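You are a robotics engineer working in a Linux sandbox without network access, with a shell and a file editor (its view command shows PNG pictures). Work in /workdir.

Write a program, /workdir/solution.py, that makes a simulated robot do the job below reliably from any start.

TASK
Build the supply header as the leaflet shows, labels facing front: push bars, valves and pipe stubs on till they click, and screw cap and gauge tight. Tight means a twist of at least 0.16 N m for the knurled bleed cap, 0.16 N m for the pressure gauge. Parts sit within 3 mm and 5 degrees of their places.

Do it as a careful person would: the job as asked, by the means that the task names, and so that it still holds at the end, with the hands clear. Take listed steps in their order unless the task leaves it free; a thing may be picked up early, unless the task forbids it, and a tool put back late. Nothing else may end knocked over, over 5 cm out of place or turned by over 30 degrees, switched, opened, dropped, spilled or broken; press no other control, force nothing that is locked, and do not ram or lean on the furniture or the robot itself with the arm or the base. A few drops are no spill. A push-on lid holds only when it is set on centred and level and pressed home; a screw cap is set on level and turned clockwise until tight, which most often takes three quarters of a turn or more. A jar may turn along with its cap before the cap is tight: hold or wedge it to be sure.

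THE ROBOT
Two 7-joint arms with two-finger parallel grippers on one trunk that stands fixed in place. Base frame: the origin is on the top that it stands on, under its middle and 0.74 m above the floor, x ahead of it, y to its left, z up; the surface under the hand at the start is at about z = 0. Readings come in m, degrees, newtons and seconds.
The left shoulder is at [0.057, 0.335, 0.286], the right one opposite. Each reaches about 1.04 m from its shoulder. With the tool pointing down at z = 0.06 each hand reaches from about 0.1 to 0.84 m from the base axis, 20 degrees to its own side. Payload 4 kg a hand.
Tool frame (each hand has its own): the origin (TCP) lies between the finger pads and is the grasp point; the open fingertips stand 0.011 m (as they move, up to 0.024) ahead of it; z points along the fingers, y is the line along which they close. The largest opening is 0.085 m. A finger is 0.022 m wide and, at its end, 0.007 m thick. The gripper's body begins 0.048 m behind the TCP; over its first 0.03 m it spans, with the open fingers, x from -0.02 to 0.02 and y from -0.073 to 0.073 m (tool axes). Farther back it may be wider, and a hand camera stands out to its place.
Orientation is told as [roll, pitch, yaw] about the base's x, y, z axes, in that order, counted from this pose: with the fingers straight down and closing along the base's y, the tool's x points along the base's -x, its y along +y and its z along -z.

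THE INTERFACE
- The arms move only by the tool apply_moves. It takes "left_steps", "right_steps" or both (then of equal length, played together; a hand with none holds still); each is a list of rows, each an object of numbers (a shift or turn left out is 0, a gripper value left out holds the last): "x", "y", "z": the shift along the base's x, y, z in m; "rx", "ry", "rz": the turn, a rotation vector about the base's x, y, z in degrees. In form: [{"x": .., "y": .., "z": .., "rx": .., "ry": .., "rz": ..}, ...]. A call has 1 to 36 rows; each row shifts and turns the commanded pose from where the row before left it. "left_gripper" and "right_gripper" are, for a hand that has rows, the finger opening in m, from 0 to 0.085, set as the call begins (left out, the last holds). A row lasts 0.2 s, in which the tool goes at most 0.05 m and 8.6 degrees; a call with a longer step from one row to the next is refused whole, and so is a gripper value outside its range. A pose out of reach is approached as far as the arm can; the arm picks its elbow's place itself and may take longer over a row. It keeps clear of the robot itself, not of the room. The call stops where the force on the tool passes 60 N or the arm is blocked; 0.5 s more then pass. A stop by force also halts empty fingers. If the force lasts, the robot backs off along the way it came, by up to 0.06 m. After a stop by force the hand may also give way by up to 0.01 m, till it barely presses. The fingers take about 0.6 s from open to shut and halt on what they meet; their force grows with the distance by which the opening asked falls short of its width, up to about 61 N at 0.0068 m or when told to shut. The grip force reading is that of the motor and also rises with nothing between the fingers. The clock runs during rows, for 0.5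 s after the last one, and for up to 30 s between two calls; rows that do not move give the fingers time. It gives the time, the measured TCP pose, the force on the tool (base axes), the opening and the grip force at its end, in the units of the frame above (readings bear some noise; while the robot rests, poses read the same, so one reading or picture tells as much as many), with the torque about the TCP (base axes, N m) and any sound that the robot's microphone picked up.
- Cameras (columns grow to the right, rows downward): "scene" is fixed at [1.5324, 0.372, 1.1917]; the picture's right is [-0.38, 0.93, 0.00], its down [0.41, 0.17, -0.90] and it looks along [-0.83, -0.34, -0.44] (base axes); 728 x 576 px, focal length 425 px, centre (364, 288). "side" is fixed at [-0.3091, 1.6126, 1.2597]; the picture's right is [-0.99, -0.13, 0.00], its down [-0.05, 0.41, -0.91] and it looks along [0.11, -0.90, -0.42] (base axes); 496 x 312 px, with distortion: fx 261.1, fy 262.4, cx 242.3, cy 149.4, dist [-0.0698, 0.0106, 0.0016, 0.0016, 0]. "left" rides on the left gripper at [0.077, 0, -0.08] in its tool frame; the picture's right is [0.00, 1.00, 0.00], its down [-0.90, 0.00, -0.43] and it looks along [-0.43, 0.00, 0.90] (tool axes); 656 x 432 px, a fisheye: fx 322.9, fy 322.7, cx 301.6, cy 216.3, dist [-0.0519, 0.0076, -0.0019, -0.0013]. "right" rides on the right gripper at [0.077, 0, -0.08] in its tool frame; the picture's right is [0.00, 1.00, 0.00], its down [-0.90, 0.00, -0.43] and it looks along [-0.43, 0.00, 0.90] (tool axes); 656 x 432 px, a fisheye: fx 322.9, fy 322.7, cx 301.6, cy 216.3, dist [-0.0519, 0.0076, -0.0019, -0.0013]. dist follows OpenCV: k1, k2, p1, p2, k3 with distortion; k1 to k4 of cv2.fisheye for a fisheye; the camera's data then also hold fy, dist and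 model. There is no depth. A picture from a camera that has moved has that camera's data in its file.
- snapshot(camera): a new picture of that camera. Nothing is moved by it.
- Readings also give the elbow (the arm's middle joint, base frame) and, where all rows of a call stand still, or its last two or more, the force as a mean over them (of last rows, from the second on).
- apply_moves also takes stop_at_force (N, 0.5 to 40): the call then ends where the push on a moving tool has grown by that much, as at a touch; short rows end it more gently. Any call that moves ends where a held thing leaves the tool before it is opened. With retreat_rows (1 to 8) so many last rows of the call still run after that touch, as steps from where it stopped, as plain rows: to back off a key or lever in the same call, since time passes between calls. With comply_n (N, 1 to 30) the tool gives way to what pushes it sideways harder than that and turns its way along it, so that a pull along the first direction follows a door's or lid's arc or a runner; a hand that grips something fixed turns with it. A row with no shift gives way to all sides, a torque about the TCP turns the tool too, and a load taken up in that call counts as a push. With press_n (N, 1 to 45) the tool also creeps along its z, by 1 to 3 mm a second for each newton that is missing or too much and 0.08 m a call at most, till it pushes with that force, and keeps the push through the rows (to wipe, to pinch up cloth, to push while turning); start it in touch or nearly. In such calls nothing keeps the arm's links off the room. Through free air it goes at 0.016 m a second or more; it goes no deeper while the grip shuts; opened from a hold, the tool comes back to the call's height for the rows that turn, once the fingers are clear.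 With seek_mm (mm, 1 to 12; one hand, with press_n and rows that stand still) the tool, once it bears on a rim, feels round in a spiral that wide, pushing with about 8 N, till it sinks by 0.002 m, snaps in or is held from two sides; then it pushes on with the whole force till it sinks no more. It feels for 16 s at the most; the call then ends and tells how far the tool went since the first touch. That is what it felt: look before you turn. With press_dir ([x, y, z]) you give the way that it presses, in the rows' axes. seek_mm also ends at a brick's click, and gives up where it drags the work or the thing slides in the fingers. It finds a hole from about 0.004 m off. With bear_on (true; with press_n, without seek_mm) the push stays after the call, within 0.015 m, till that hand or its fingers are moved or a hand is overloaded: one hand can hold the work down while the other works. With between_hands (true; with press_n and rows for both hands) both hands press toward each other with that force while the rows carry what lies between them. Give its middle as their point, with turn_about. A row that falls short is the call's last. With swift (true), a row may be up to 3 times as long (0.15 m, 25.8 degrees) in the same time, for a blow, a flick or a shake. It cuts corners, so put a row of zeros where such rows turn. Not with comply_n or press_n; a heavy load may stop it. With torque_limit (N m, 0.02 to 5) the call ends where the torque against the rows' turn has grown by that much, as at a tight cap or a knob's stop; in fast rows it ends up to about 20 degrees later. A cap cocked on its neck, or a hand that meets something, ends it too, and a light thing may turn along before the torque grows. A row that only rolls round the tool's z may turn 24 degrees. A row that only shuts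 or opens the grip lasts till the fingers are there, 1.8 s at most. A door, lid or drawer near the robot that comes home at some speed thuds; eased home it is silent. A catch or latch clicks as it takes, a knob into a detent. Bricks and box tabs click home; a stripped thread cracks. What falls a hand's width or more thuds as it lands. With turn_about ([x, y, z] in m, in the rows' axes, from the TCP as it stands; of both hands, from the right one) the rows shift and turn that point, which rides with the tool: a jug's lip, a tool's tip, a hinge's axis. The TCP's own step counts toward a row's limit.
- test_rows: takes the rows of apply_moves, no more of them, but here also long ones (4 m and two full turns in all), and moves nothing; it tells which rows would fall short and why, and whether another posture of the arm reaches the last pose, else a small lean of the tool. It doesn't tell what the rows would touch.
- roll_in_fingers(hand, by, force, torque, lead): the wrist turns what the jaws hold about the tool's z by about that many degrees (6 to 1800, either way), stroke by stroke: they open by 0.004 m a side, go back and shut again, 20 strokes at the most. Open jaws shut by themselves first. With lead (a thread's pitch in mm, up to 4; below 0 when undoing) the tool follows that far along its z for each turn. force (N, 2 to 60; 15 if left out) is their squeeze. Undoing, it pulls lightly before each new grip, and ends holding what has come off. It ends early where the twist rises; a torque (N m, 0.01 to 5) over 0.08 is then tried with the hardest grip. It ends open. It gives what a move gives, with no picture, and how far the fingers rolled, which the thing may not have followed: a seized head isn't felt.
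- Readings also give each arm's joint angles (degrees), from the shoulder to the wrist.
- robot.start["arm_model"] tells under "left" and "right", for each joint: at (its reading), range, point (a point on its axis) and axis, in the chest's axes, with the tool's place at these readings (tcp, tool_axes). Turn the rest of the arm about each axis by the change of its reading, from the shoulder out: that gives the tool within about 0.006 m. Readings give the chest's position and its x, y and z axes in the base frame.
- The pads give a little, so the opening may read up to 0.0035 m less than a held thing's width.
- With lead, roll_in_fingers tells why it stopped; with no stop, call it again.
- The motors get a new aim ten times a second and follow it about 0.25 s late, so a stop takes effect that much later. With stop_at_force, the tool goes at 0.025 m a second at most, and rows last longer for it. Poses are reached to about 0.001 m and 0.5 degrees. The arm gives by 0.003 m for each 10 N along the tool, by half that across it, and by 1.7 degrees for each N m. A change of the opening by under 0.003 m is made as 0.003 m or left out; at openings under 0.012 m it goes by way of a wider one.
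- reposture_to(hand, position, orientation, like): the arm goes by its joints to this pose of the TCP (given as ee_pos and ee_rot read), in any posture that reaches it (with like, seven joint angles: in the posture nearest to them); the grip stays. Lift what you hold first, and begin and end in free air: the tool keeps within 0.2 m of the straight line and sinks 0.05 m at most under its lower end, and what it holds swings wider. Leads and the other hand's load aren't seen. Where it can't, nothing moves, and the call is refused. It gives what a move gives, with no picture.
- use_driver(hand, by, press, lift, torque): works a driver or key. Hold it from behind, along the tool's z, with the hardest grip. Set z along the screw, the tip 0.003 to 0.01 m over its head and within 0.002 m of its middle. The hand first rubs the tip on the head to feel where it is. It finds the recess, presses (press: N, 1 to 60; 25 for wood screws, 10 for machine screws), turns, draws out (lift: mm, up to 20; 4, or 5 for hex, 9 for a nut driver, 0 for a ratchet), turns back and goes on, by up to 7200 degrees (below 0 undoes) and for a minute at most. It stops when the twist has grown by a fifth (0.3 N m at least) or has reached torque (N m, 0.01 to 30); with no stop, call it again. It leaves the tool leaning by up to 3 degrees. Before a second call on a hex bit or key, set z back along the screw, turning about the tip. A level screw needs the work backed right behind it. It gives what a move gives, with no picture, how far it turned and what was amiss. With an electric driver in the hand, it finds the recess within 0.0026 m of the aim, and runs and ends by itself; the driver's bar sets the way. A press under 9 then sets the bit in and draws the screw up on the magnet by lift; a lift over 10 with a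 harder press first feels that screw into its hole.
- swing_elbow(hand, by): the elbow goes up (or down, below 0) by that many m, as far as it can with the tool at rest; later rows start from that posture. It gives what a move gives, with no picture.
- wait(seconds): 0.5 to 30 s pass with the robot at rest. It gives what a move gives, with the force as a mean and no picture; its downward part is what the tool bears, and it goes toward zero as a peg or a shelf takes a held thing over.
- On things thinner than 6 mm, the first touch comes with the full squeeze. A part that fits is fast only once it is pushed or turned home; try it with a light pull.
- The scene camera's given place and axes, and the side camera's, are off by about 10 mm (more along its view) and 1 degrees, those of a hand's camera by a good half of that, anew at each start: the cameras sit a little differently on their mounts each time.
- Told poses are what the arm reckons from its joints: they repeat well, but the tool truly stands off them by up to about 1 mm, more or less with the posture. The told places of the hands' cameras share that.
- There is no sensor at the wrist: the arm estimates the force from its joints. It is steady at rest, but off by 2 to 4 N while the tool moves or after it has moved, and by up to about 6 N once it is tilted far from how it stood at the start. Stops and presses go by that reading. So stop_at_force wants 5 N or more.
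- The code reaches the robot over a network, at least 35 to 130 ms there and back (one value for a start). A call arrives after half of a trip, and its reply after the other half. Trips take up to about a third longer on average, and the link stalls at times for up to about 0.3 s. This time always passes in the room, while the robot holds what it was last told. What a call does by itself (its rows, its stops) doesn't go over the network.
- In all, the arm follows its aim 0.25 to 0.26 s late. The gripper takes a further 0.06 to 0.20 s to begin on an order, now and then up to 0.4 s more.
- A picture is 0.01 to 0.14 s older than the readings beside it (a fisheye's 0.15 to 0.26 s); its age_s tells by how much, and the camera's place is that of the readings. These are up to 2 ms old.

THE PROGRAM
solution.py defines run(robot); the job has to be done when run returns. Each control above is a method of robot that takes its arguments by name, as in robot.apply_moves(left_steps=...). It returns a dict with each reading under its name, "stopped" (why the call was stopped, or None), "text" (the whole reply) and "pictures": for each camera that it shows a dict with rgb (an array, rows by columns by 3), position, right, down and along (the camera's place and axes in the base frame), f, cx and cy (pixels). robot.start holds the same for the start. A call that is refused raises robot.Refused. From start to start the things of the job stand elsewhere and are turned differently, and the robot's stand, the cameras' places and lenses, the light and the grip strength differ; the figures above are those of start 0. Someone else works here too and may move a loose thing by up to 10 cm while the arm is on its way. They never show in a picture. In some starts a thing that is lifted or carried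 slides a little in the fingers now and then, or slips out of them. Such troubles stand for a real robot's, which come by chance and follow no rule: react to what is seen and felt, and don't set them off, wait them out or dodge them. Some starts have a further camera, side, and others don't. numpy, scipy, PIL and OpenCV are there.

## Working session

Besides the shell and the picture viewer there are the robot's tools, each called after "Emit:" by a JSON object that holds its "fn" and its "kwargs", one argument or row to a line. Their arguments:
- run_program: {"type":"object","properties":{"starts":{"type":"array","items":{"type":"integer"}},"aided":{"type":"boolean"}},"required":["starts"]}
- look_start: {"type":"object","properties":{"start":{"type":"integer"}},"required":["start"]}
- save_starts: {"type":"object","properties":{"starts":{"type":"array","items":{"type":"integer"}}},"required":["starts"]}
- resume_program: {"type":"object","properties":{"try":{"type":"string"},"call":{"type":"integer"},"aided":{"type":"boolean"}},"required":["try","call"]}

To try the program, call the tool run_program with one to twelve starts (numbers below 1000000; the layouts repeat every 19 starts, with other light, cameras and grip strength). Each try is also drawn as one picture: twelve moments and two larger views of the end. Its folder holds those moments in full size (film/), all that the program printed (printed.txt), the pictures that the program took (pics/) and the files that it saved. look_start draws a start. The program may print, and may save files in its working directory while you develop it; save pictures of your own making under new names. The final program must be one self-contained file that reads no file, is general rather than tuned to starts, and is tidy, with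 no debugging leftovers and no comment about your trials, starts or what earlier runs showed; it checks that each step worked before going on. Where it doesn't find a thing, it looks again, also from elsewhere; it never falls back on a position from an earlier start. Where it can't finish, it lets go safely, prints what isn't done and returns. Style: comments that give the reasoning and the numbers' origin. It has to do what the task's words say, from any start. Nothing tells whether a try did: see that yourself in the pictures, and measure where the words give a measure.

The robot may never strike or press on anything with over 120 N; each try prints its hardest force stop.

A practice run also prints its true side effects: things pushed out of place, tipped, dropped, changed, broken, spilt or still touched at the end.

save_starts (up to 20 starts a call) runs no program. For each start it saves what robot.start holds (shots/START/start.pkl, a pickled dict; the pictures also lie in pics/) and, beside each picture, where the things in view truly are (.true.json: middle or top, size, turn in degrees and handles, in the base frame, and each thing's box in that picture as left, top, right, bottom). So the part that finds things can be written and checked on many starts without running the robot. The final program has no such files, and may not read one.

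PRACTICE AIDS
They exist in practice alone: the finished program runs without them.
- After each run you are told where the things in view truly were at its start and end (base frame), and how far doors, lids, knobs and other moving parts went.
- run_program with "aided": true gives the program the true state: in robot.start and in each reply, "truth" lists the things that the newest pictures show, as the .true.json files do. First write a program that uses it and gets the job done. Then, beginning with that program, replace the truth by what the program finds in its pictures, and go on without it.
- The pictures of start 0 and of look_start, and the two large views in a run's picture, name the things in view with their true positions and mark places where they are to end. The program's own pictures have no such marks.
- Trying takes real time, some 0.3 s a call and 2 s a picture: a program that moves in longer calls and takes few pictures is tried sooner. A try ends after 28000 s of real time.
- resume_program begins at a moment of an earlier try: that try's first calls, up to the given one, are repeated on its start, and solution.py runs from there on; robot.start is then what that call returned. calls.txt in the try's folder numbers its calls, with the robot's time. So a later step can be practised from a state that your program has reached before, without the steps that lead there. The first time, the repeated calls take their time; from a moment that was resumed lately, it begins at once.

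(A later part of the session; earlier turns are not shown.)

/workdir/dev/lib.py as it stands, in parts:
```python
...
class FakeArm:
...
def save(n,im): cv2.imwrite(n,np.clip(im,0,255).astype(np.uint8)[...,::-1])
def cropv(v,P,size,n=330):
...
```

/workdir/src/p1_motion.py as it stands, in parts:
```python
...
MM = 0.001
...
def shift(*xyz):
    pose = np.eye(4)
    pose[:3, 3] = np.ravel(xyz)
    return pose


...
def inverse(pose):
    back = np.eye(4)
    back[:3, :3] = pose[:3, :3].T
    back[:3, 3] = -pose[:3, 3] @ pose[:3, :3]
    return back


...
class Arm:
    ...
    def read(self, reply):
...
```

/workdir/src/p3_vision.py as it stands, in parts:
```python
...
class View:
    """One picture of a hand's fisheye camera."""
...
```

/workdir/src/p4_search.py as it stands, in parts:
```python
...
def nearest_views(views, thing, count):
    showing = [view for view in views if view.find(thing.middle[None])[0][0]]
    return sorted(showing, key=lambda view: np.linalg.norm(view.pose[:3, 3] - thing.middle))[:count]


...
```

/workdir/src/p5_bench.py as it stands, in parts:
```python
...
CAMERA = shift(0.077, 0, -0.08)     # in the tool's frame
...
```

Emit:
{"fn": "run_program", "kwargs": {
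  "starts": [202,203,204,205,206,207,208,209,210,211,212,213]
}}

```text
start 202: the program ran to its end; ended at 1285 s after 620 calls; force stops 0; side effects: none; picture: runs/020_start202/film.png
truly, at the start (base frame, m): hot header bar middle [0.417, 0.409, 0.025], turned -108.0 degrees; cold header bar middle [0.428, 0.111, 0.025], turned -87.0 degrees; knurled bleed cap middle [0.296, 0.048, 0.009], turned -120.0 degrees; pressure gauge middle [0.328, -0.028, 0.018], turned -122.0 degrees; red valve middle [0.313, 0.472, 0.012], turned -151.0 degrees; red valve middle [0.29, 0.545, 0.027], turned -80.0 degrees; red valve middle [0.314, 0.604, 0.027], turned -114.0 degrees; red pipe stub middle [0.189, 0.084, 0.041], turned -94.0 degrees; red pipe stub middle [0.186, 0.034, 0.041], turned -94.0 degrees; red pipe stub middle [0.182, -0.016, 0.041], turned -94.0 degrees; blue valve middle [0.112, 0.464, 0.012], turned 6.0 degrees; blue valve middle [0.133, 0.558, 0.027], turned -82.0 degrees; blue valve middle [0.226, 0.536, 0.027], turned -118.0 degrees; blue pipe stub middle [0.139, 0.087, 0.041], turned -94.0 degrees; blue pipe stub middle [0.136, 0.038, 0.041], turned -94.0 degrees; blue pipe stub middle [0.132, -0.012, 0.041], turned -94.0 degrees
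truly, at the end (base frame, m): hot header bar middle [0.307, 0.3, 0.049], turned -90.0 degrees; cold header bar middle [0.223, 0.3, 0.049], turned -90.0 degrees; knurled bleed cap middle [0.307, 0.217, 0.064], turned -117.0 degrees; pressure gauge middle [0.223, 0.217, 0.073], turned -120.0 degrees; red valve middle [0.303, 0.385, 0.082], turned -90.0 degrees; red valve middle [0.303, 0.328, 0.082], turned -91.0 degrees; red valve middle [0.303, 0.271, 0.082], turned -90.0 degrees; red pipe stub middle [0.308, 0.386, 0.125], turned -17.0 degrees; red pipe stub middle [0.307, 0.328, 0.125], turned -72.0 degrees; red pipe stub middle [0.307, 0.271, 0.125], turned -46.0 degrees; blue valve middle [0.219, 0.385, 0.082], turned -90.0 degrees; blue valve middle [0.219, 0.328, 0.082], turned -89.0 degrees; blue valve middle [0.219, 0.271, 0.082], turned -90.0 degrees; blue pipe stub middle [0.223, 0.271, 0.125], turned -19.0 degrees; blue pipe stub middle [0.224, 0.385, 0.125], turned -67.0 degrees; blue pipe stub middle [0.223, 0.328, 0.125], turned -15.0 degrees
Looking again: the red valve met something as it was put down.
Looking again: left arm: stopped in row 4 (left hand): the held thing left the tool; the commanded pose is now the measured one.

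start 203: the program ran to its end; ended at 929 s after 429 calls; force stops 0; side effects: none; picture: runs/020_start203/film.png
truly, at the start (base frame, m): hot header bar middle [0.417, 0.493, 0.025], turned -84.0 degrees; cold header bar middle [0.458, 0.173, 0.025], turned -87.0 degrees; knurled bleed cap middle [0.294, 0.097, 0.009], turned 50.0 degrees; pressure gauge middle [0.26, -0.017, 0.018], turned -79.0 degrees; red valve middle [0.341, 0.489, 0.027], turned -81.0 degrees; red valve middle [0.306, 0.565, 0.027], turned -74.0 degrees; red valve middle [0.331, 0.621, 0.027], turned -89.0 degrees; red pipe stub middle [0.152, 0.159, 0.041], turned -79.0 degrees; red pipe stub middle [0.162, 0.11, 0.041], turned -79.0 degrees; red pipe stub middle [0.171, 0.061, 0.041], turned -79.0 degrees; blue valve middle [0.144, 0.497, 0.027], turned -99.0 degrees; blue valve middle [0.128, 0.547, 0.027], turned -74.0 degrees; blue valve middle [0.21, 0.563, 0.012], turned -35.0 degrees; blue pipe stub middle [0.103, 0.149, 0.041], turned -79.0 degrees; blue pipe stub middle [0.113, 0.1, 0.041], turned -79.0 degrees; blue pipe stub middle [0.122, 0.051, 0.041], turned -79.0 degrees
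truly, at the end (base frame, m): hot header bar middle [0.307, 0.3, 0.049], turned -90.0 degrees; cold header bar middle [0.223, 0.3, 0.049], turned -90.0 degrees; knurled bleed cap middle [0.307, 0.217, 0.064], turned 51.0 degrees; pressure gauge middle [0.223, 0.217, 0.073], turned -80.0 degrees; red valve middle [0.303, 0.271, 0.082], turned -90.0 degrees; red valve middle [0.302, 0.328, 0.082], turned -93.0 degrees; red valve middle [0.302, 0.385, 0.082], turned -91.0 degrees; red pipe stub middle [0.307, 0.385, 0.125], turned 49.0 degrees; red pipe stub middle [0.307, 0.328, 0.125], turned 53.0 degrees; red pipe stub middle [0.307, 0.271, 0.125], turned -34.0 degrees; blue valve middle [0.219, 0.328, 0.082], turned -90.0 degrees; blue valve middle [0.219, 0.271, 0.082], turned -90.0 degrees; blue valve middle [0.219, 0.385, 0.082], turned -89.0 degrees; blue pipe stub middle [0.223, 0.385, 0.125], turned 54.0 degrees; blue pipe stub middle [0.223, 0.271, 0.125], turned -19.0 degrees; blue pipe stub middle [0.223, 0.328, 0.125], turned -47.0 degrees

start 204: the program ran to its end; ended at 919 s after 424 calls; force stops 0; side effects: none; picture: runs/020_start204/film.png
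truly, at the start (base frame, m): hot header bar middle [0.417, 0.537, 0.025], turned -86.0 degrees; cold header bar middle [0.425, 0.272, 0.025], turned -84.0 degrees; knurled bleed cap middle [0.357, 0.178, 0.009], turned -89.0 degrees; pressure gauge middle [0.283, 0.18, 0.018], turned -162.0 degrees; red valve middle [0.288, 0.571, 0.012], turned -144.0 degrees; red valve middle [0.365, 0.692, 0.027], turned -108.0 degrees; red valve middle [0.296, 0.651, 0.027], turned -64.0 degrees; red pipe stub middle [0.178, 0.207, 0.041], turned -124.0 degrees; red pipe stub middle [0.151, 0.165, 0.041], turned -124.0 degrees; red pipe stub middle [0.123, 0.123, 0.041], turned -124.0 degrees; blue valve middle [0.145, 0.587, 0.027], turned -83.0 degrees; blue valve middle [0.238, 0.644, 0.027], turned -94.0 degrees; blue valve middle [0.111, 0.695, 0.027], turned -110.0 degrees; blue pipe stub middle [0.137, 0.234, 0.041], turned -124.0 degrees; blue pipe stub middle [0.109, 0.192, 0.041], turned -124.0 degrees; blue pipe stub middle [0.081, 0.151, 0.041], turned -124.0 degrees
truly, at the end (base frame, m): hot header bar middle [0.307, 0.4, 0.049], turned -90.0 degrees; cold header bar middle [0.223, 0.4, 0.049], turned -90.0 degrees; knurled bleed cap middle [0.307, 0.317, 0.064], turned -59.0 degrees; pressure gauge middle [0.223, 0.317, 0.073], turned -130.0 degrees; red valve middle [0.303, 0.485, 0.082], turned -91.0 degrees; red valve middle [0.303, 0.371, 0.082], turned -90.0 degrees; red valve middle [0.303, 0.428, 0.082], turned -91.0 degrees; red pipe stub middle [0.307, 0.485, 0.125], turned -23.0 degrees; red pipe stub middle [0.307, 0.428, 0.125], turned 13.0 degrees; red pipe stub middle [0.307, 0.371, 0.125], turned -78.0 degrees; blue valve middle [0.219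, 0.371, 0.082], turned -90.0 degrees; blue valve middle [0.219, 0.485, 0.082], turned -88.0 degrees; blue valve middle [0.219, 0.428, 0.082], turned -90.0 degrees; blue pipe stub middle [0.223, 0.485, 0.125], turned -3.0 degrees; blue pipe stub middle [0.223, 0.428, 0.125], turned 36.0 degrees; blue pipe stub middle [0.223, 0.371, 0.125], turned -66.0 degrees

start 205: the program ran to its end; ended at 993 s after 461 calls; force stops 0; side effects: none; picture: runs/020_start205/film.png
truly, at the start (base frame, m): hot header bar middle [0.415, 0.161, 0.025], turned -74.0 degrees; cold header bar middle [0.427, -0.131, 0.025], turned -97.0 degrees; knurled bleed cap middle [0.368, -0.15, 0.009], turned -89.0 degrees; pressure gauge middle [0.378, -0.287, 0.018], turned -87.0 degrees; red valve middle [0.309, 0.219, 0.012], turned -121.0 degrees; red valve middle [0.332, 0.318, 0.027], turned -91.0 degrees; red valve middle [0.29, 0.369, 0.027], turned -87.0 degrees; red pipe stub middle [0.289, -0.134, 0.041], turned -89.0 degrees; red pipe stub middle [0.29, -0.184, 0.041], turned -89.0 degrees; red pipe stub middle [0.291, -0.234, 0.041], turned -89.0 degrees; blue valve middle [0.114, 0.242, 0.027], turned -54.0 degrees; blue valve middle [0.133, 0.178, 0.027], turned -119.0 degrees; blue valve middle [0.174, 0.33, 0.027], turned -71.0 degrees; blue pipe stub middle [0.239, -0.135, 0.041], turned -89.0 degrees; blue pipe stub middle [0.24, -0.185, 0.041], turned -89.0 degrees; blue pipe stub middle [0.241, -0.235, 0.041], turned -89.0 degrees
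truly, at the end (base frame, m): hot header bar middle [0.307, 0.05, 0.049], turned -90.0 degrees; cold header bar middle [0.223, 0.05, 0.049], turned -90.0 degrees; knurled bleed cap middle [0.307, -0.033, 0.065], turned -70.0 degrees; pressure gauge middle [0.223, -0.033, 0.073], turned -32.0 degrees; red valve middle [0.303, 0.135, 0.083], turned -88.0 degrees; red valve middle [0.303, 0.021, 0.082], turned -91.0 degrees; red valve middle [0.303, 0.078, 0.082], turned -90.0 degrees; red pipe stub middle [0.307, 0.078, 0.125], turned -137.0 degrees; red pipe stub middle [0.307, 0.021, 0.125], turned -62.0 degrees; red pipe stub middle [0.308, 0.136, 0.125], turned -127.0 degrees; blue valve middle [0.219, 0.135, 0.082], turned -91.0 degrees; blue valve middle [0.218, 0.021, 0.082], turned -90.0 degrees; blue valve middle [0.219, 0.078, 0.082], turned -90.0 degrees; blue pipe stub middle [0.223, 0.078, 0.125], turned -74.0 degrees; blue pipe stub middle [0.223, 0.021, 0.125], turned -74.0 degrees; blue pipe stub middle [0.224, 0.135, 0.125], turned -72.0 degrees

start 206: the program ran to its end; ended at 1129 s after 531 calls; force stops 1, the hardest at 60 N; side effects: none; picture: runs/020_start206/film.png
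truly, at the start (base frame, m): hot header bar middle [0.396, 0.346, 0.025], turned -70.0 degrees; cold header bar middle [0.405, 0.066, 0.025], turned -86.0 degrees; knurled bleed cap middle [0.345, -0.053, 0.009], turned -95.0 degrees; pressure gauge middle [0.418, -0.118, 0.018], turned -63.0 degrees; red valve middle [0.303, 0.397, 0.027], turned -82.0 degrees; red valve middle [0.284, 0.464, 0.027], turned -100.0 degrees; red valve middle [0.342, 0.517, 0.012], turned -85.0 degrees; red pipe stub middle [0.272, -0.027, 0.041], turned -123.0 degrees; red pipe stub middle [0.244, -0.069, 0.041], turned -123.0 degrees; red pipe stub middle [0.217, -0.111, 0.041], turned -123.0 degrees; blue valve middle [0.132, 0.395, 0.027], turned -110.0 degrees; blue valve middle [0.175, 0.454, 0.027], turned -93.0 degrees; blue valve middle [0.237, 0.511, 0.027], turned -82.0 degrees; blue pipe stub middle [0.23, 0.0, 0.041], turned -123.0 degrees; blue pipe stub middle [0.202, -0.042, 0.041], turned -123.0 degrees; blue pipe stub middle [0.175, -0.084, 0.041], turned -123.0 degrees
truly, at the end (base frame, m): hot header bar middle [0.307, 0.2, 0.049], turned -90.0 degrees; cold header bar middle [0.223, 0.2, 0.049], turned -90.0 degrees; knurled bleed cap middle [0.307, 0.117, 0.064], turned -46.0 degrees; pressure gauge middle [0.223, 0.117, 0.073], turned -17.0 degrees; red valve middle [0.303, 0.228, 0.082], turned -89.0 degrees; red valve middle [0.303, 0.171, 0.082], turned -89.0 degrees; red valve middle [0.303, 0.285, 0.082], turned -91.0 degrees; red pipe stub middle [0.307, 0.285, 0.125], turned -136.0 degrees; red pipe stub middle [0.307, 0.228, 0.125], turned -112.0 degrees; red pipe stub middle [0.308, 0.171, 0.125], turned -77.0 degrees; blue valve middle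 [0.219, 0.285, 0.082], turned -89.0 degrees; blue valve middle [0.219, 0.228, 0.082], turned -90.0 degrees; blue valve middle [0.219, 0.171, 0.082], turned -90.0 degrees; blue pipe stub middle [0.224, 0.228, 0.125], turned -137.0 degrees; blue pipe stub middle [0.223, 0.171, 0.125], turned -61.0 degrees; blue pipe stub middle [0.224, 0.285, 0.125], turned -68.0 degrees
Looking again: the red valve has slid too far in the fingers to be pushed home.

start 207: the program ran to its end; ended at 1173 s after 538 calls; force stops 0; side effects: none; picture: runs/020_start207/film.png
truly, at the start (base frame, m): hot header bar middle [0.44, 0.442, 0.025], turned -90.0 degrees; cold header bar middle [0.4, 0.19, 0.025], turned -88.0 degrees; knurled bleed cap middle [0.348, 0.066, 0.009], turned -84.0 degrees; pressure gauge middle [0.319, -0.008, 0.018], turned -111.0 degrees; red valve middle [0.375, 0.509, 0.012], turned -9.0 degrees; red valve middle [0.373, 0.584, 0.027], turned -123.0 degrees; red valve middle [0.3, 0.541, 0.027], turned -88.0 degrees; red pipe stub middle [0.252, 0.089, 0.041], turned -97.0 degrees; red pipe stub middle [0.247, 0.039, 0.041], turned -97.0 degrees; red pipe stub middle [0.241, -0.011, 0.041], turned -97.0 degrees; blue valve middle [0.103, 0.459, 0.027], turned -82.0 degrees; blue valve middle [0.242, 0.483, 0.027], turned -107.0 degrees; blue valve middle [0.152, 0.626, 0.012], turned 53.0 degrees; blue pipe stub middle [0.203, 0.094, 0.041], turned -97.0 degrees; blue pipe stub middle [0.197, 0.045, 0.041], turned -97.0 degrees; blue pipe stub middle [0.191, -0.005, 0.041], turned -97.0 degrees
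truly, at the end (base frame, m): hot header bar middle [0.307, 0.3, 0.049], turned -90.0 degrees; cold header bar middle [0.223, 0.3, 0.049], turned -90.0 degrees; knurled bleed cap middle [0.307, 0.217, 0.064], turned -81.0 degrees; pressure gauge middle [0.223, 0.217, 0.073], turned -96.0 degrees; red valve middle [0.303, 0.385, 0.082], turned -90.0 degrees; red valve middle [0.303, 0.328, 0.082], turned -91.0 degrees; red valve middle [0.303, 0.271, 0.082], turned -90.0 degrees; red pipe stub middle [0.307, 0.327, 0.125], turned -136.0 degrees; red pipe stub middle [0.307, 0.271, 0.125], turned -54.0 degrees; red pipe stub middle [0.308, 0.385, 0.125], turned 28.0 degrees; blue valve middle [0.219, 0.328, 0.082], turned -90.0 degrees; blue valve middle [0.219, 0.271, 0.082], turned -88.0 degrees; blue valve middle [0.219, 0.385, 0.082], turned -90.0 degrees; blue pipe stub middle [0.223, 0.385, 0.125], turned -21.0 degrees; blue pipe stub middle [0.223, 0.328, 0.125], turned -7.0 degrees; blue pipe stub middle [0.223, 0.271, 0.125], turned -18.0 degrees
Looking again: right arm: stopped in row 3 (right hand): the held thing left the tool; the commanded pose is now the measured one.

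start 208: the program ran to its end; ended at 962 s after 464 calls; force stops 0; side effects: none; picture: runs/020_start208/film.png
truly, at the start (base frame, m): hot header bar middle [0.403, 0.598, 0.025], turned -74.0 degrees; cold header bar middle [0.424, 0.347, 0.025], turned -111.0 degrees; knurled bleed cap middle [0.317, 0.183, 0.009], turned -122.0 degrees; pressure gauge middle [0.408, 0.102, 0.018], turned -129.0 degrees; red valve middle [0.319, 0.576, 0.027], turned -95.0 degrees; red valve middle [0.312, 0.632, 0.027], turned -104.0 degrees; red valve middle [0.289, 0.688, 0.027], turned -68.0 degrees; red pipe stub middle [0.234, 0.166, 0.041], turned -116.0 degrees; red pipe stub middle [0.212, 0.122, 0.041], turned -116.0 degrees; red pipe stub middle [0.19, 0.077, 0.041], turned -116.0 degrees; blue valve middle [0.123, 0.516, 0.027], turned -61.0 degrees; blue valve middle [0.24, 0.59, 0.027], turned -89.0 degrees; blue valve middle [0.115, 0.589, 0.027], turned -57.0 degrees; blue pipe stub middle [0.189, 0.189, 0.041], turned -116.0 degrees; blue pipe stub middle [0.167, 0.144, 0.041], turned -116.0 degrees; blue pipe stub middle [0.145, 0.099, 0.041], turned -116.0 degrees
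truly, at the end (base frame, m): hot header bar middle [0.307, 0.4, 0.049], turned -90.0 degrees; cold header bar middle [0.223, 0.4, 0.049], turned -90.0 degrees; knurled bleed cap middle [0.307, 0.317, 0.064], turned -77.0 degrees; pressure gauge middle [0.223, 0.317, 0.073], turned -113.0 degrees; red valve middle [0.303, 0.485, 0.082], turned -89.0 degrees; red valve middle [0.303, 0.371, 0.082], turned -91.0 degrees; red valve middle [0.303, 0.428, 0.082], turned -91.0 degrees; red pipe stub middle [0.308, 0.486, 0.125], turned -26.0 degrees; red pipe stub middle [0.308, 0.429, 0.125], turned 16.0 degrees; red pipe stub middle [0.308, 0.371, 0.125], turned -40.0 degrees; blue valve middle [0.219, 0.485, 0.082], turned -90.0 degrees; blue valve middle [0.219, 0.428, 0.082], turned -90.0 degrees; blue valve middle [0.219, 0.371, 0.082], turned -90.0 degrees; blue pipe stub middle [0.224, 0.486, 0.125], turned 6.0 degrees; blue pipe stub middle [0.224, 0.428, 0.125], turned 52.0 degrees; blue pipe stub middle [0.223, 0.371, 0.125], turned 0.0 degrees
Looking again: the bleed cap is not in the fingers as it should be.

start 209: the program ran to its end; ended at 1096 s after 513 calls; force stops 0; side effects: none; picture: runs/020_start209/film.png
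truly, at the start (base frame, m): hot header bar middle [0.414, 0.428, 0.025], turned -94.0 degrees; cold header bar middle [0.425, 0.166, 0.025], turned -81.0 degrees; knurled bleed cap middle [0.349, 0.123, 0.009], turned -80.0 degrees; pressure gauge middle [0.307, -0.03, 0.018], turned 30.0 degrees; red valve middle [0.345, 0.481, 0.027], turned -78.0 degrees; red valve middle [0.352, 0.55, 0.027], turned -85.0 degrees; red valve middle [0.328, 0.61, 0.027], turned -88.0 degrees; red pipe stub middle [0.146, 0.166, 0.041], turned -53.0 degrees; red pipe stub middle [0.176, 0.125, 0.041], turned -53.0 degrees; red pipe stub middle [0.206, 0.085, 0.041], turned -53.0 degrees; blue valve middle [0.141, 0.509, 0.027], turned -106.0 degrees; blue valve middle [0.232, 0.488, 0.027], turned -83.0 degrees; blue valve middle [0.13, 0.562, 0.012], turned -79.0 degrees; blue pipe stub middle [0.106, 0.136, 0.041], turned -53.0 degrees; blue pipe stub middle [0.136, 0.096, 0.041], turned -53.0 degrees; blue pipe stub middle [0.166, 0.055, 0.041], turned -53.0 degrees
truly, at the end (base frame, m): hot header bar middle [0.307, 0.3, 0.049], turned -90.0 degrees; cold header bar middle [0.223, 0.3, 0.049], turned -90.0 degrees; knurled bleed cap middle [0.307, 0.217, 0.064], turned -108.0 degrees; pressure gauge middle [0.223, 0.217, 0.073], turned 15.0 degrees; red valve middle [0.303, 0.385, 0.082], turned -90.0 degrees; red valve middle [0.303, 0.328, 0.082], turned -89.0 degrees; red valve middle [0.303, 0.271, 0.082], turned -90.0 degrees; red pipe stub middle [0.307, 0.385, 0.125], turned 70.0 degrees; red pipe stub middle [0.307, 0.328, 0.125], turned 59.0 degrees; red pipe stub middle [0.307, 0.271, 0.125], turned -8.0 degrees; blue valve middle [0.219, 0.328, 0.082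], turned -90.0 degrees; blue valve middle [0.219, 0.271, 0.082], turned -90.0 degrees; blue valve middle [0.219, 0.385, 0.082], turned -90.0 degrees; blue pipe stub middle [0.224, 0.385, 0.125], turned 35.0 degrees; blue pipe stub middle [0.224, 0.328, 0.125], turned 9.0 degrees; blue pipe stub middle [0.223, 0.271, 0.125], turned -8.0 degrees
Looking again: the fingers met something on the way down to the red bar.

start 210: the program ran to its end; ended at 1250 s after 633 calls; force stops 0; side effects: none; picture: runs/020_start210/film.png
truly, at the start (base frame, m): hot header bar middle [0.394, 0.566, 0.025], turned -91.0 degrees; cold header bar middle [0.427, 0.226, 0.025], turned -95.0 degrees; knurled bleed cap middle [0.296, 0.188, 0.009], turned -113.0 degrees; pressure gauge middle [0.274, 0.118, 0.018], turned -94.0 degrees; red valve middle [0.174, 0.608, 0.027], turned -95.0 degrees; red valve middle [0.319, 0.665, 0.027], turned -111.0 degrees; red valve middle [0.323, 0.616, 0.027], turned -96.0 degrees; red pipe stub middle [0.195, 0.204, 0.041], turned -115.0 degrees; red pipe stub middle [0.173, 0.159, 0.041], turned -115.0 degrees; red pipe stub middle [0.152, 0.114, 0.041], turned -115.0 degrees; blue valve middle [0.14, 0.496, 0.027], turned -64.0 degrees; blue valve middle [0.228, 0.599, 0.027], turned -77.0 degrees; blue valve middle [0.117, 0.586, 0.027], turned -124.0 degrees; blue pipe stub middle [0.15, 0.226, 0.041], turned -115.0 degrees; blue pipe stub middle [0.128, 0.181, 0.041], turned -115.0 degrees; blue pipe stub middle [0.107, 0.136, 0.041], turned -115.0 degrees
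truly, at the end (base frame, m): hot header bar middle [0.307, 0.4, 0.049], turned -90.0 degrees; cold header bar middle [0.223, 0.4, 0.049], turned -90.0 degrees; knurled bleed cap middle [0.307, 0.317, 0.064], turned -80.0 degrees; pressure gauge middle [0.223, 0.317, 0.073], turned -80.0 degrees; red valve middle [0.303, 0.371, 0.082], turned -90.0 degrees; red valve middle [0.303, 0.428, 0.082], turned -91.0 degrees; red valve middle [0.303, 0.485, 0.082], turned -91.0 degrees; red pipe stub middle [0.308, 0.485, 0.125], turned -8.0 degrees; red pipe stub middle [0.308, 0.428, 0.125], turned 21.0 degrees; red pipe stub middle [0.307, 0.371, 0.125], turned -24.0 degrees; blue valve middle [0.219, 0.428, 0.082], turned -90.0 degrees; blue valve middle [0.219, 0.485, 0.082], turned -90.0 degrees; blue valve middle [0.219, 0.371, 0.082], turned -90.0 degrees; blue pipe stub middle [0.223, 0.485, 0.125], turned 6.0 degrees; blue pipe stub middle [0.223, 0.428, 0.125], turned 39.0 degrees; blue pipe stub middle [0.223, 0.371, 0.125], turned -23.0 degrees
Looking again: left arm: stopped in row 11 (left hand): the held thing left the tool; the commanded pose is now the measured one.
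Looking again: left arm: stopped in row 6 (left hand): the held thing left the tool; the commanded pose is now the measured one.
Looking again: the blue valve met something as it was put down.

start 211: the program ran to its end; ended at 1695 s after 843 calls; force stops 0; side effects: none; picture: runs/020_start211/film.png
truly, at the start (base frame, m): hot header bar middle [0.419, 0.54, 0.013], turned 89.0 degrees; cold header bar middle [0.412, 0.26, 0.025], turned -97.0 degrees; knurled bleed cap middle [0.316, 0.12, 0.009], turned -94.0 degrees; pressure gauge middle [0.407, 0.092, 0.018], turned -142.0 degrees; red valve middle [0.353, 0.585, 0.027], turned -89.0 degrees; red valve middle [0.313, 0.637, 0.027], turned -75.0 degrees; red valve middle [0.391, 0.694, 0.027], turned -78.0 degrees; red pipe stub middle [0.222, 0.21, 0.041], turned -100.0 degrees; red pipe stub middle [0.213, 0.161, 0.041], turned -100.0 degrees; red pipe stub middle [0.205, 0.112, 0.041], turned -100.0 degrees; blue valve middle [0.116, 0.578, 0.027], turned -112.0 degrees; blue valve middle [0.241, 0.627, 0.027], turned -69.0 degrees; blue valve middle [0.122, 0.681, 0.027], turned -79.0 degrees; blue pipe stub middle [0.173, 0.219, 0.041], turned -100.0 degrees; blue pipe stub middle [0.164, 0.17, 0.041], turned -100.0 degrees; blue pipe stub middle [0.156, 0.12, 0.041], turned -100.0 degrees
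truly, at the end (base frame, m): hot header bar middle [0.307, 0.4, 0.049], turned -90.0 degrees; cold header bar middle [0.223, 0.4, 0.049], turned -90.0 degrees; pressure gauge middle [0.223, 0.317, 0.073], turned -112.0 degrees; red valve middle [0.303, 0.485, 0.082], turned -90.0 degrees; red valve middle [0.303, 0.428, 0.082], turned -91.0 degrees; red valve middle [0.303, 0.371, 0.083], turned -92.0 degrees; red pipe stub middle [0.308, 0.485, 0.125], turned -27.0 degrees; red pipe stub middle [0.307, 0.428, 0.125], turned 7.0 degrees; red pipe stub middle [0.309, 0.371, 0.125], turned -23.0 degrees; blue valve middle [0.116, 0.578, 0.027], turned -112.0 degrees; blue valve middle [0.265, 0.441, 0.03], turned 11.0 degrees; blue valve middle [0.122, 0.681, 0.027], turned -79.0 degrees; blue pipe stub middle [0.173, 0.219, 0.041], turned -100.0 degrees; blue pipe stub middle [0.164, 0.17, 0.041], turned -100.0 degrees; blue pipe stub middle [0.155, 0.12, 0.041], turned -100.0 degrees; short divider middle [0.115, 0.901, 0.028], turned 0.0 degrees
Looking again: the bleed cap is no longer where it was.
Looking again: left arm: stopped in row 9 (left hand): the held thing left the tool; the commanded pose is now the measured one.
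Looking again: no blue valve can be got to its seat.
Looking again: no blue valve can be got to its seat.
Looking again: no blue valve can be got to its seat.
Looking again: no blue valve can be got to its seat.
Looking again: no blue valve can be got to its seat.
Stopped: no blue valve can be got to its seat. Not fitted: blue valve, blue valve, blue valve, blue stub, blue stub, blue stub.

start 212: the program ran to its end; ended at 1039 s after 490 calls; force stops 0; side effects: none; picture: runs/020_start212/film.png
truly, at the start (base frame, m): hot header bar middle [0.437, 0.448, 0.025], turned -100.0 degrees; cold header bar middle [0.442, 0.152, 0.025], turned -82.0 degrees; knurled bleed cap middle [0.338, 0.087, 0.009], turned -29.0 degrees; pressure gauge middle [0.327, -0.028, 0.018], turned -85.0 degrees; red valve middle [0.332, 0.506, 0.027], turned -63.0 degrees; red valve middle [0.321, 0.564, 0.027], turned -94.0 degrees; red valve middle [0.305, 0.614, 0.027], turned -94.0 degrees; red pipe stub middle [0.225, 0.059, 0.041], turned -116.0 degrees; red pipe stub middle [0.203, 0.014, 0.041], turned -116.0 degrees; red pipe stub middle [0.181, -0.031, 0.041], turned -116.0 degrees; blue valve middle [0.122, 0.479, 0.027], turned -84.0 degrees; blue valve middle [0.213, 0.532, 0.012], turned -167.0 degrees; blue valve middle [0.166, 0.61, 0.027], turned -102.0 degrees; blue pipe stub middle [0.18, 0.08, 0.041], turned -116.0 degrees; blue pipe stub middle [0.158, 0.035, 0.041], turned -116.0 degrees; blue pipe stub middle [0.136, -0.01, 0.041], turned -116.0 degrees
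truly, at the end (base frame, m): hot header bar middle [0.307, 0.3, 0.049], turned -90.0 degrees; cold header bar middle [0.223, 0.3, 0.049], turned -90.0 degrees; knurled bleed cap middle [0.307, 0.217, 0.064], turned -30.0 degrees; pressure gauge middle [0.223, 0.217, 0.073], turned -96.0 degrees; red valve middle [0.303, 0.271, 0.082], turned -89.0 degrees; red valve middle [0.303, 0.328, 0.082], turned -91.0 degrees; red valve middle [0.303, 0.385, 0.082], turned -91.0 degrees; red pipe stub middle [0.307, 0.328, 0.125], turned -138.0 degrees; red pipe stub middle [0.307, 0.385, 0.125], turned -9.0 degrees; blue valve middle [0.219, 0.328, 0.082], turned -91.0 degrees; blue valve middle [0.219, 0.385, 0.082], turned -90.0 degrees; blue valve middle [0.218, 0.271, 0.082], turned -90.0 degrees; blue pipe stub middle [0.224, 0.385, 0.125], turned -23.0 degrees; blue pipe stub middle [0.223, 0.328, 0.125], turned -5.0 degrees; blue pipe stub middle [0.223, 0.271, 0.125], turned -57.0 degrees; long divider middle [0.115, 0.836, 0.028], turned 0.0 degrees
Looking again: the bleed cap is not in the fingers as it should be.

start 213: the program ran to its end; ended at 1166 s after 557 calls; force stops 0; side effects: none; picture: runs/020_start213/film.png
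truly, at the start (base frame, m): hot header bar middle [0.42, 0.465, 0.025], turned -103.0 degrees; cold header bar middle [0.429, 0.165, 0.025], turned -101.0 degrees; knurled bleed cap middle [0.288, 0.12, 0.009], turned -102.0 degrees; pressure gauge middle [0.319, -0.006, 0.018], turned -127.0 degrees; red valve middle [0.346, 0.477, 0.027], turned -104.0 degrees; red valve middle [0.295, 0.529, 0.027], turned -102.0 degrees; red valve middle [0.292, 0.601, 0.027], turned -82.0 degrees; red pipe stub middle [0.135, 0.18, 0.041], turned -80.0 degrees; red pipe stub middle [0.143, 0.131, 0.041], turned -80.0 degrees; red pipe stub middle [0.152, 0.081, 0.041], turned -80.0 degrees; blue valve middle [0.239, 0.49, 0.027], turned -95.0 degrees; blue valve middle [0.182, 0.535, 0.027], turned -96.0 degrees; blue valve middle [0.176, 0.616, 0.027], turned -94.0 degrees; blue pipe stub middle [0.086, 0.171, 0.041], turned -80.0 degrees; blue pipe stub middle [0.094, 0.122, 0.041], turned -80.0 degrees; blue pipe stub middle [0.103, 0.073, 0.041], turned -80.0 degrees
truly, at the end (base frame, m): hot header bar middle [0.307, 0.3, 0.049], turned -90.0 degrees; cold header bar middle [0.223, 0.3, 0.049], turned -90.0 degrees; knurled bleed cap middle [0.307, 0.217, 0.064], turned -114.0 degrees; pressure gauge middle [0.223, 0.217, 0.073], turned -110.0 degrees; red valve middle [0.303, 0.385, 0.082], turned -89.0 degrees; red valve middle [0.303, 0.328, 0.082], turned -90.0 degrees; red valve middle [0.303, 0.271, 0.082], turned -91.0 degrees; red pipe stub middle [0.308, 0.385, 0.125], turned 5.0 degrees; red pipe stub middle [0.307, 0.328, 0.125], turned 59.0 degrees; red pipe stub middle [0.307, 0.271, 0.125], turned -21.0 degrees; blue valve middle [0.219, 0.271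, 0.083], turned -93.0 degrees; blue valve middle [0.219, 0.385, 0.082], turned -89.0 degrees; blue valve middle [0.219, 0.328, 0.082], turned -90.0 degrees; blue pipe stub middle [0.224, 0.385, 0.125], turned 74.0 degrees; blue pipe stub middle [0.223, 0.328, 0.125], turned -3.0 degrees; blue pipe stub middle [0.225, 0.271, 0.125], turned -65.0 degrees
Looking again: left arm: stopped in row 4 (left hand): the held thing left the tool; the commanded pose is now the measured one.
Looking again: left arm: stopped in row 24 (left hand): the held thing left the tool; the commanded pose is now the measured one.
```

```bash
cd /workdir; cp solution.py /tmp/solution_020.py; cp -r src /tmp/src_020; for s in 208 209 211 212; do echo == $s; ls runs/020_start$s; ls runs/020_start$s/pics | wc -l; done; ls runs/020_start211/pics | tail -8; cat runs/020_start211/pics/$(ls runs/020_start211/pics | grep json | tail -1); sed -n 20,80p dev/lib.py
```

```text
== 208
calls.txt
film
film.png
pics
printed.txt
solution.py
158
== 209
calls.txt
film
film.png
pics
printed.txt
solution.py
166
== 211
calls.txt
film
film.png
pics
printed.txt
solution.py
346
== 212
calls.txt
film
film.png
pics
printed.txt
solution.py
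164
882_right.json
882_right.png
886_right.json
886_right.png
890_right.json
890_right.png
894_right.json
894_right.png
{"position": [0.2988, 0.0485, 0.3396], "right": [-0.8813, -0.4725, -0.0088], "down": [-0.4455, 0.8245, 0.349], "along": [-0.1577, 0.3114, -0.9371], "f": 322.9, "cx": 301.6, "cy": 216.3, "fy": 322.7, "dist": [-0.0519, 0.0076, -0.0019, -0.0013], "model": "fisheye", "age_s": 0.236}    for p in uv: cv2.circle(im,tuple(int(x) for x in np.round(p*16)),12,c,-1,cv2.LINE_AA,4)
def allrays(v,step=1):
    H,W=v.image.shape[:2]; uv=np.stack(np.meshgrid(np.arange(0,W,step),np.arange(0,H,step)),-1).astype(float)
    a=(uv-v.centre)/v.focal; d=np.linalg.norm(a,axis=-1)+1e-9; t=d.copy()
    for i in range(12): t=d/np.polyval(v.lens,np.minimum(t,1.2)**2)
    return uv,np.concatenate([a*(np.sin(t)/d)[...,None],np.cos(t)[...,None]],-1)@v.pose[:3,:3].T
PAL=[(128,128,128),(225,190,140),(200,170,0),(255,110,0),(230,0,40),(0,60,255),(0,0,0),(0,220,220)]
def scatter(D,name,n=2500):
    im=np.full((700,1500,3),255,np.uint8)
    def A(d): return np.c_[(d[:,0]+1.2)/3.2*740,690-(d[:,1]+2)/3.4*690]
    def B(d): return np.c_[760+(d[:,0]-d[:,1]+2)/4.8*740,690-(d[:,2]+2.6)/3.4*690]
    for t in np.arange(-2.5,3,.5):
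        x=int((t+1.2)/3.2*740); y=int(690-(t+2)/3.4*690)
        if 0<=x<740: im[:,x]=225; cv2.putText(im,str(t),(x,695),0,.4,(0,0,0))
        if 0<=y<700: im[y,:740]=225; cv2.putText(im,str(t),(0,y),0,.4,(0,0,0))
        x=int(760+(t+2)/4.8*740); y=int(690-(t+2.6)/3.4*690)
        if 760<=x<1500: im[:,x]=225; cv2.putText(im,str(t),(x,695),0,.4,(0,0,0))
        if 0<=y<700: im[y,760:]=225; cv2.putText(im,str(t),(760,y),0,.4,(0,0,0))
    for k,d in D.items():
        d=d[np.random.permutation(len(d))[:n]]; dots(im,A(d),PAL[k]); dots(im,B(d),PAL[k])
    save(name,im)
def P(*a): pass
def loadsurvey(n,run='011'):
    d=pickle.load(open(f'/workdir/runs/{run}_start{n}/log.pkl','rb')); arms={k:FakeArm(k,np.zeros(6)) for k in('left','right')}; V=[]
    for e in d['views']:
        a=arms[e['hand']]; a.pose=e['pose']; a.opening=e['opening']; V.append(View(e['pic'],a))
    return V,arms,d['start']['truth']
def kindof(n):
    c=RED if ('red' in n or 'hot' in n) else BLUE
    return BAR[c] if 'bar' in n else VALVE[c] if 'valve' in n else STUB[c] if 'stub' in n else CAP if 'cap' in n else GAUGE
def compare(parts,T):
    out=[]
    for t in T:
        k=kindof(t['name']); c=[p for p in parts if p.kind is k]
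        if not c: out.append(k.name+' MISSING'); continue
        p=min(c,key=lambda p:np.linalg.norm(p.middle-t['centre'])); e=(p.middle-t['centre'])*1e3
        tilt=angle(p.pose[:3,2],UP); dy=0 if k.round or t['tilt']>5 else wrapped(heading(p.pose[:3,0])-90-t['yaw'])
        out.append((k.name,np.abs(e[:2]).max().round(1),round(dy,1),round(tilt-t['tilt'])))
    return out
def loadrec(folder):
    rec=pickle.load(open(folder+'/rec.pkl','rb'))
    class Rb: start=rec[0]['start']
    arms={k:Arm(Rb,k) for k in('right','left')}; V=[]
    files=sorted((f for f in glob.glob(folder+'/pics/*.png') if '/000_' not in f),key=lambda f:int(f.split('/')[-1].split('_')[0])); es=[e for e in rec[1:] if 'pic' in e]
    for e,f in zip(es,files):
        a=arms[e['hand']]; a.read(e['reply']); assert e['hand'] in f
        v=View(dict(e['pic'],rgb=cv2.imread(f)[...,::-1]),a); v.n=e['n']; v.truth=e['truth']; V.append(v)
    return V,arms,rec[0]['truth'],rec
KINDS={k.name:k for k in [BOARD,RACK,CAP,GAUGE,*BAR.values(),*VALVE.values(),*STUB.values()]}
def loadany(f):
    V,arms,T,rec=loadrec(f) if int(f[5:8])>11 else (*loadsurvey(int(f[-3:])),0)
    d=pickle.load(open(f+'/found.pkl','rb'))
    for k,a in arms.items(): a.mount=d['mount'][k]; a.grey=d['grey'][k]
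    for v in V: v.place()
    return V,arms,T,[Part(KINDS[n],p) for n,p in d['parts'] if n in KINDS]
def truerack(T):
    S=[t for t in T if 'stub' in t['name']]; return shift(*np.mean([t['centre'][:2] for t in S],0),0)@turn('z',S[0]['yaw']+90)
def trueparts(T,found):
    out=[p for p in found if p.kind is BOARD]
    for t in T:
        k=kindof(t['name'])
```

```bash
cd /workdir; cat >> dev/lib.py <<'EOF'
def finalviews(folder,lo=0,hi=10**9,arms=None,opening=.085):
    "views of a run of the final build (no rec.pkl)"
    arms=arms or {k:FakeArm(k,np.zeros(6)) for k in('left','right')}; V=[]
    C=CAMERA.copy(); C[:3,:3]=Rotation.from_matrix(np.transpose([[0,1,0],[-.9,0,-.43],[-.43,0,.9]])/[1,.9974,.9974]).as_matrix()
    for f in sorted(glob.glob(folder+'/pics/*.json'),key=lambda f:int(f.split('/')[-1].split('_')[0])):
        n,h=f.split('/')[-1][:-5].split('_'); n=int(n)
        if h not in arms or not lo<=n<=hi: continue
        p=json.load(open(f)); p['rgb']=cv2.imread(f[:-4]+'png')[...,::-1]
        T=shift(p['position']); T[:3,:3]=Rotation.from_matrix(np.transpose([p['right'],p['down'],p['along']])).as_matrix()
        a=arms[h]; a.pose=T@inverse(C); a.opening=opening; v=View(p,a); v.n=n; V.append(v)
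    return V
EOF
cat > /tmp/f1.py <<'EOF'
# f1.py folder lo hi x,y,z [size] [N]: close-ups from a final run
exec(open('/workdir/dev/lib.py').read())
f,lo,hi,what=sys.argv[1:5]; size=float(sys.argv[5]) if len(sys.argv)>5 else .08; N=int(sys.argv[6]) if len(sys.argv)>6 else 8
V=finalviews('runs/'+f,int(lo),int(hi)); c=np.array(eval(what))*MM
class T: middle=c
near=sorted(nearest_views(V,T,N),key=lambda v:v.n); print([v.n for v in near])
ims=[cropv(v,c,size,260)[0] for v in near]
ims+=[ims[0]*0]*(N-len(ims))
save(sys.argv[7] if len(sys.argv)>7 else '/tmp/a.png',np.vstack([np.hstack(ims[i:i+4]) for i in range(0,N,4)]))
EOF
export OMP_NUM_THREADS=1; python3 /tmp/f1.py 020_start211 840 900 265,430,40 .22 4; ls runs/020_start212/pics | grep png | tail -5;  python3 /tmp/f1.py 020_start212 440 900 265,310,100 .26 4 /tmp/b.png; python3 -c "
import cv2,numpy as np
cv2.imwrite('/tmp/c.png',np.vstack([cv2.imread('/tmp/a.png'),cv2.imread('/tmp/b.png')]))"
```

```text
[843, 860, 874, 890]
499_left.png
509_left.png
513_left.png
520_left.png
531_left.png
[452, 477, 499, 520]
```

View /tmp/c.png

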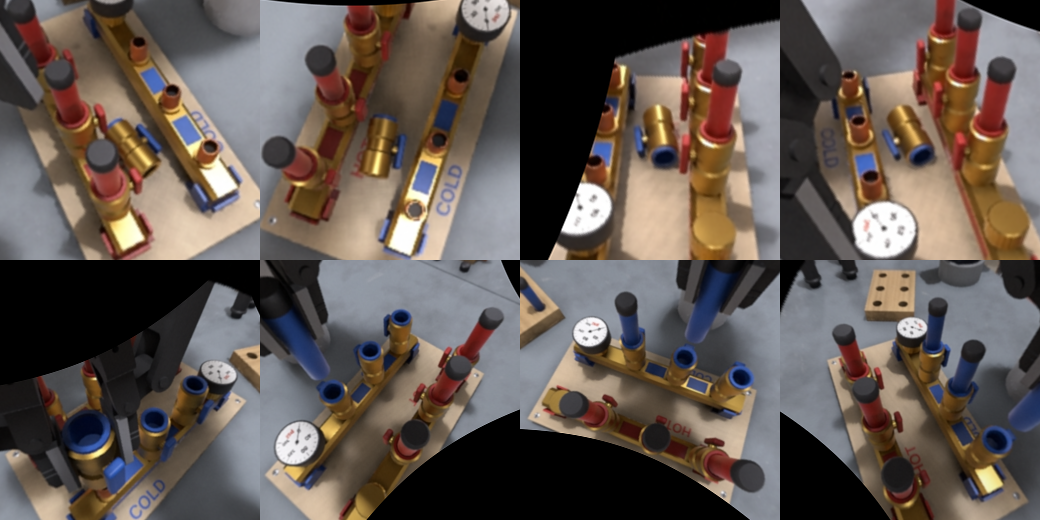

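```bash
cd /workdir; export OMP_NUM_THREADS=1; for s in 208 209 212; do echo $s; ls runs/020_start$s/pics | grep png | sed 's/.png//' | sort -n | head -48 | tr '\n' ' '; echo; done; sed -n 48,75p runs/020_start209/calls.txt | tr '\n' ';'
```

```text
208
000_left 000_right 000_scene 000_side 007_right 012_right 017_right 021_right 026_right 030_right 037_left 042_left 047_left 051_left 056_left 060_left 066_left 075_left 084_left 089_left 097_left 108_left 115_right 123_right 135_right 142_left 151_left 155_left 159_left 163_left 168_left 172_left 176_left 183_right 187_right 191_right 195_right 199_right 204_right 208_right 215_left 223_left 235_left 240_left 247_left 258_left 262_left 269_left 
209
000_left 000_right 000_scene 007_right 012_right 017_right 021_right 026_right 030_right 037_left 042_left 047_left 051_left 057_left 061_left 066_left 076_left 081_left 085_left 090_left 095_left 099_left 104_left 113_right 118_right 122_right 127_right 131_right 135_right 140_right 148_left 156_left 166_left 174_right 181_right 190_right 194_right 202_right 217_right 221_right 228_right 241_right 249_left 257_left 267_left 271_left 279_left 289_left 
212
000_left 000_right 000_scene 000_side 007_right 012_right 017_right 021_right 026_right 030_right 037_left 042_left 047_left 051_left 059_left 064_left 069_left 078_left 087_left 096_right 104_right 113_right 117_right 125_right 138_right 142_right 151_right 155_right 160_right 164_right 168_right 172_right 176_right 183_left 187_left 191_left 196_left 200_left 204_left 208_left 213_left 220_left 233_left 237_left 244_left 255_left 259_left 267_left 
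48 59.9 s snapshot;49 60.0 s test_rows;50 63.2 s apply_moves;51 64.3 s wait;52 64.4 s snapshot;53 94.6 s test_rows;54 98.2 s apply_moves;55 99.4 s wait;56 99.5 s snapshot;57 103.0 s apply_moves;58 104.2 s apply_moves;59 105.8 s apply_moves;60 106.0 s test_rows;61 113.9 s apply_moves;62 116.1 s apply_moves;63 117.2 s wait;64 117.3 s snapshot;65 117.5 s test_rows;66 120.9 s apply_moves;67 122.0 s wait;68 122.2 s snapshot;69 122.3 s test_rows;70 126.2 s apply_moves;71 127.3 s wait;72 127.4 s snapshot;73 127.5 s test_rows;74 131.1 s apply_moves;75 132.2 s wait;
```

```bash
cd /workdir; cat > /tmp/f2.py <<'EOF'
# f2.py folder:n:x,y,z:size ... : crops of given pictures
exec(open('/workdir/dev/lib.py').read())
ims=[]
for a in sys.argv[1:]:
    f,n,c,size=a.split(':'); v=finalviews('runs/'+f,int(n),int(n))[0]
    im=cropv(v,np.array(eval(c))*MM,float(size),260)[0].copy(); cv2.putText(im,f[-3:]+':'+n,(4,14),0,.5,(255,255,0)); cv2.drawMarker(im,(130,130),(0,255,0),0,10); ims.append(im)
ims+=[ims[0]*0]*(-len(ims)%4)
save('/tmp/a.png',np.vstack([np.hstack(ims[i:i+4]) for i in range(0,len(ims),4)]))
EOF
export OMP_NUM_THREADS=1; python3 /tmp/f2.py 020_start209:57:414,428,25:.3 020_start209:66:414,428,25:.3 020_start209:90:414,428,25:.3 020_start209:148:414,428,25:.3 020_start208:142:317,183,9:.25 020_start208:151:317,183,9:.25 020_start208:155:317,183,9:.25 020_start208:215:317,183,9:.25 020_start212:138:338,87,9:.25 020_start212:142:338,87,9:.25 020_start212:151:338,87,9:.25 020_start212:220:338,87,9:.25
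```

```text
(no output)
```

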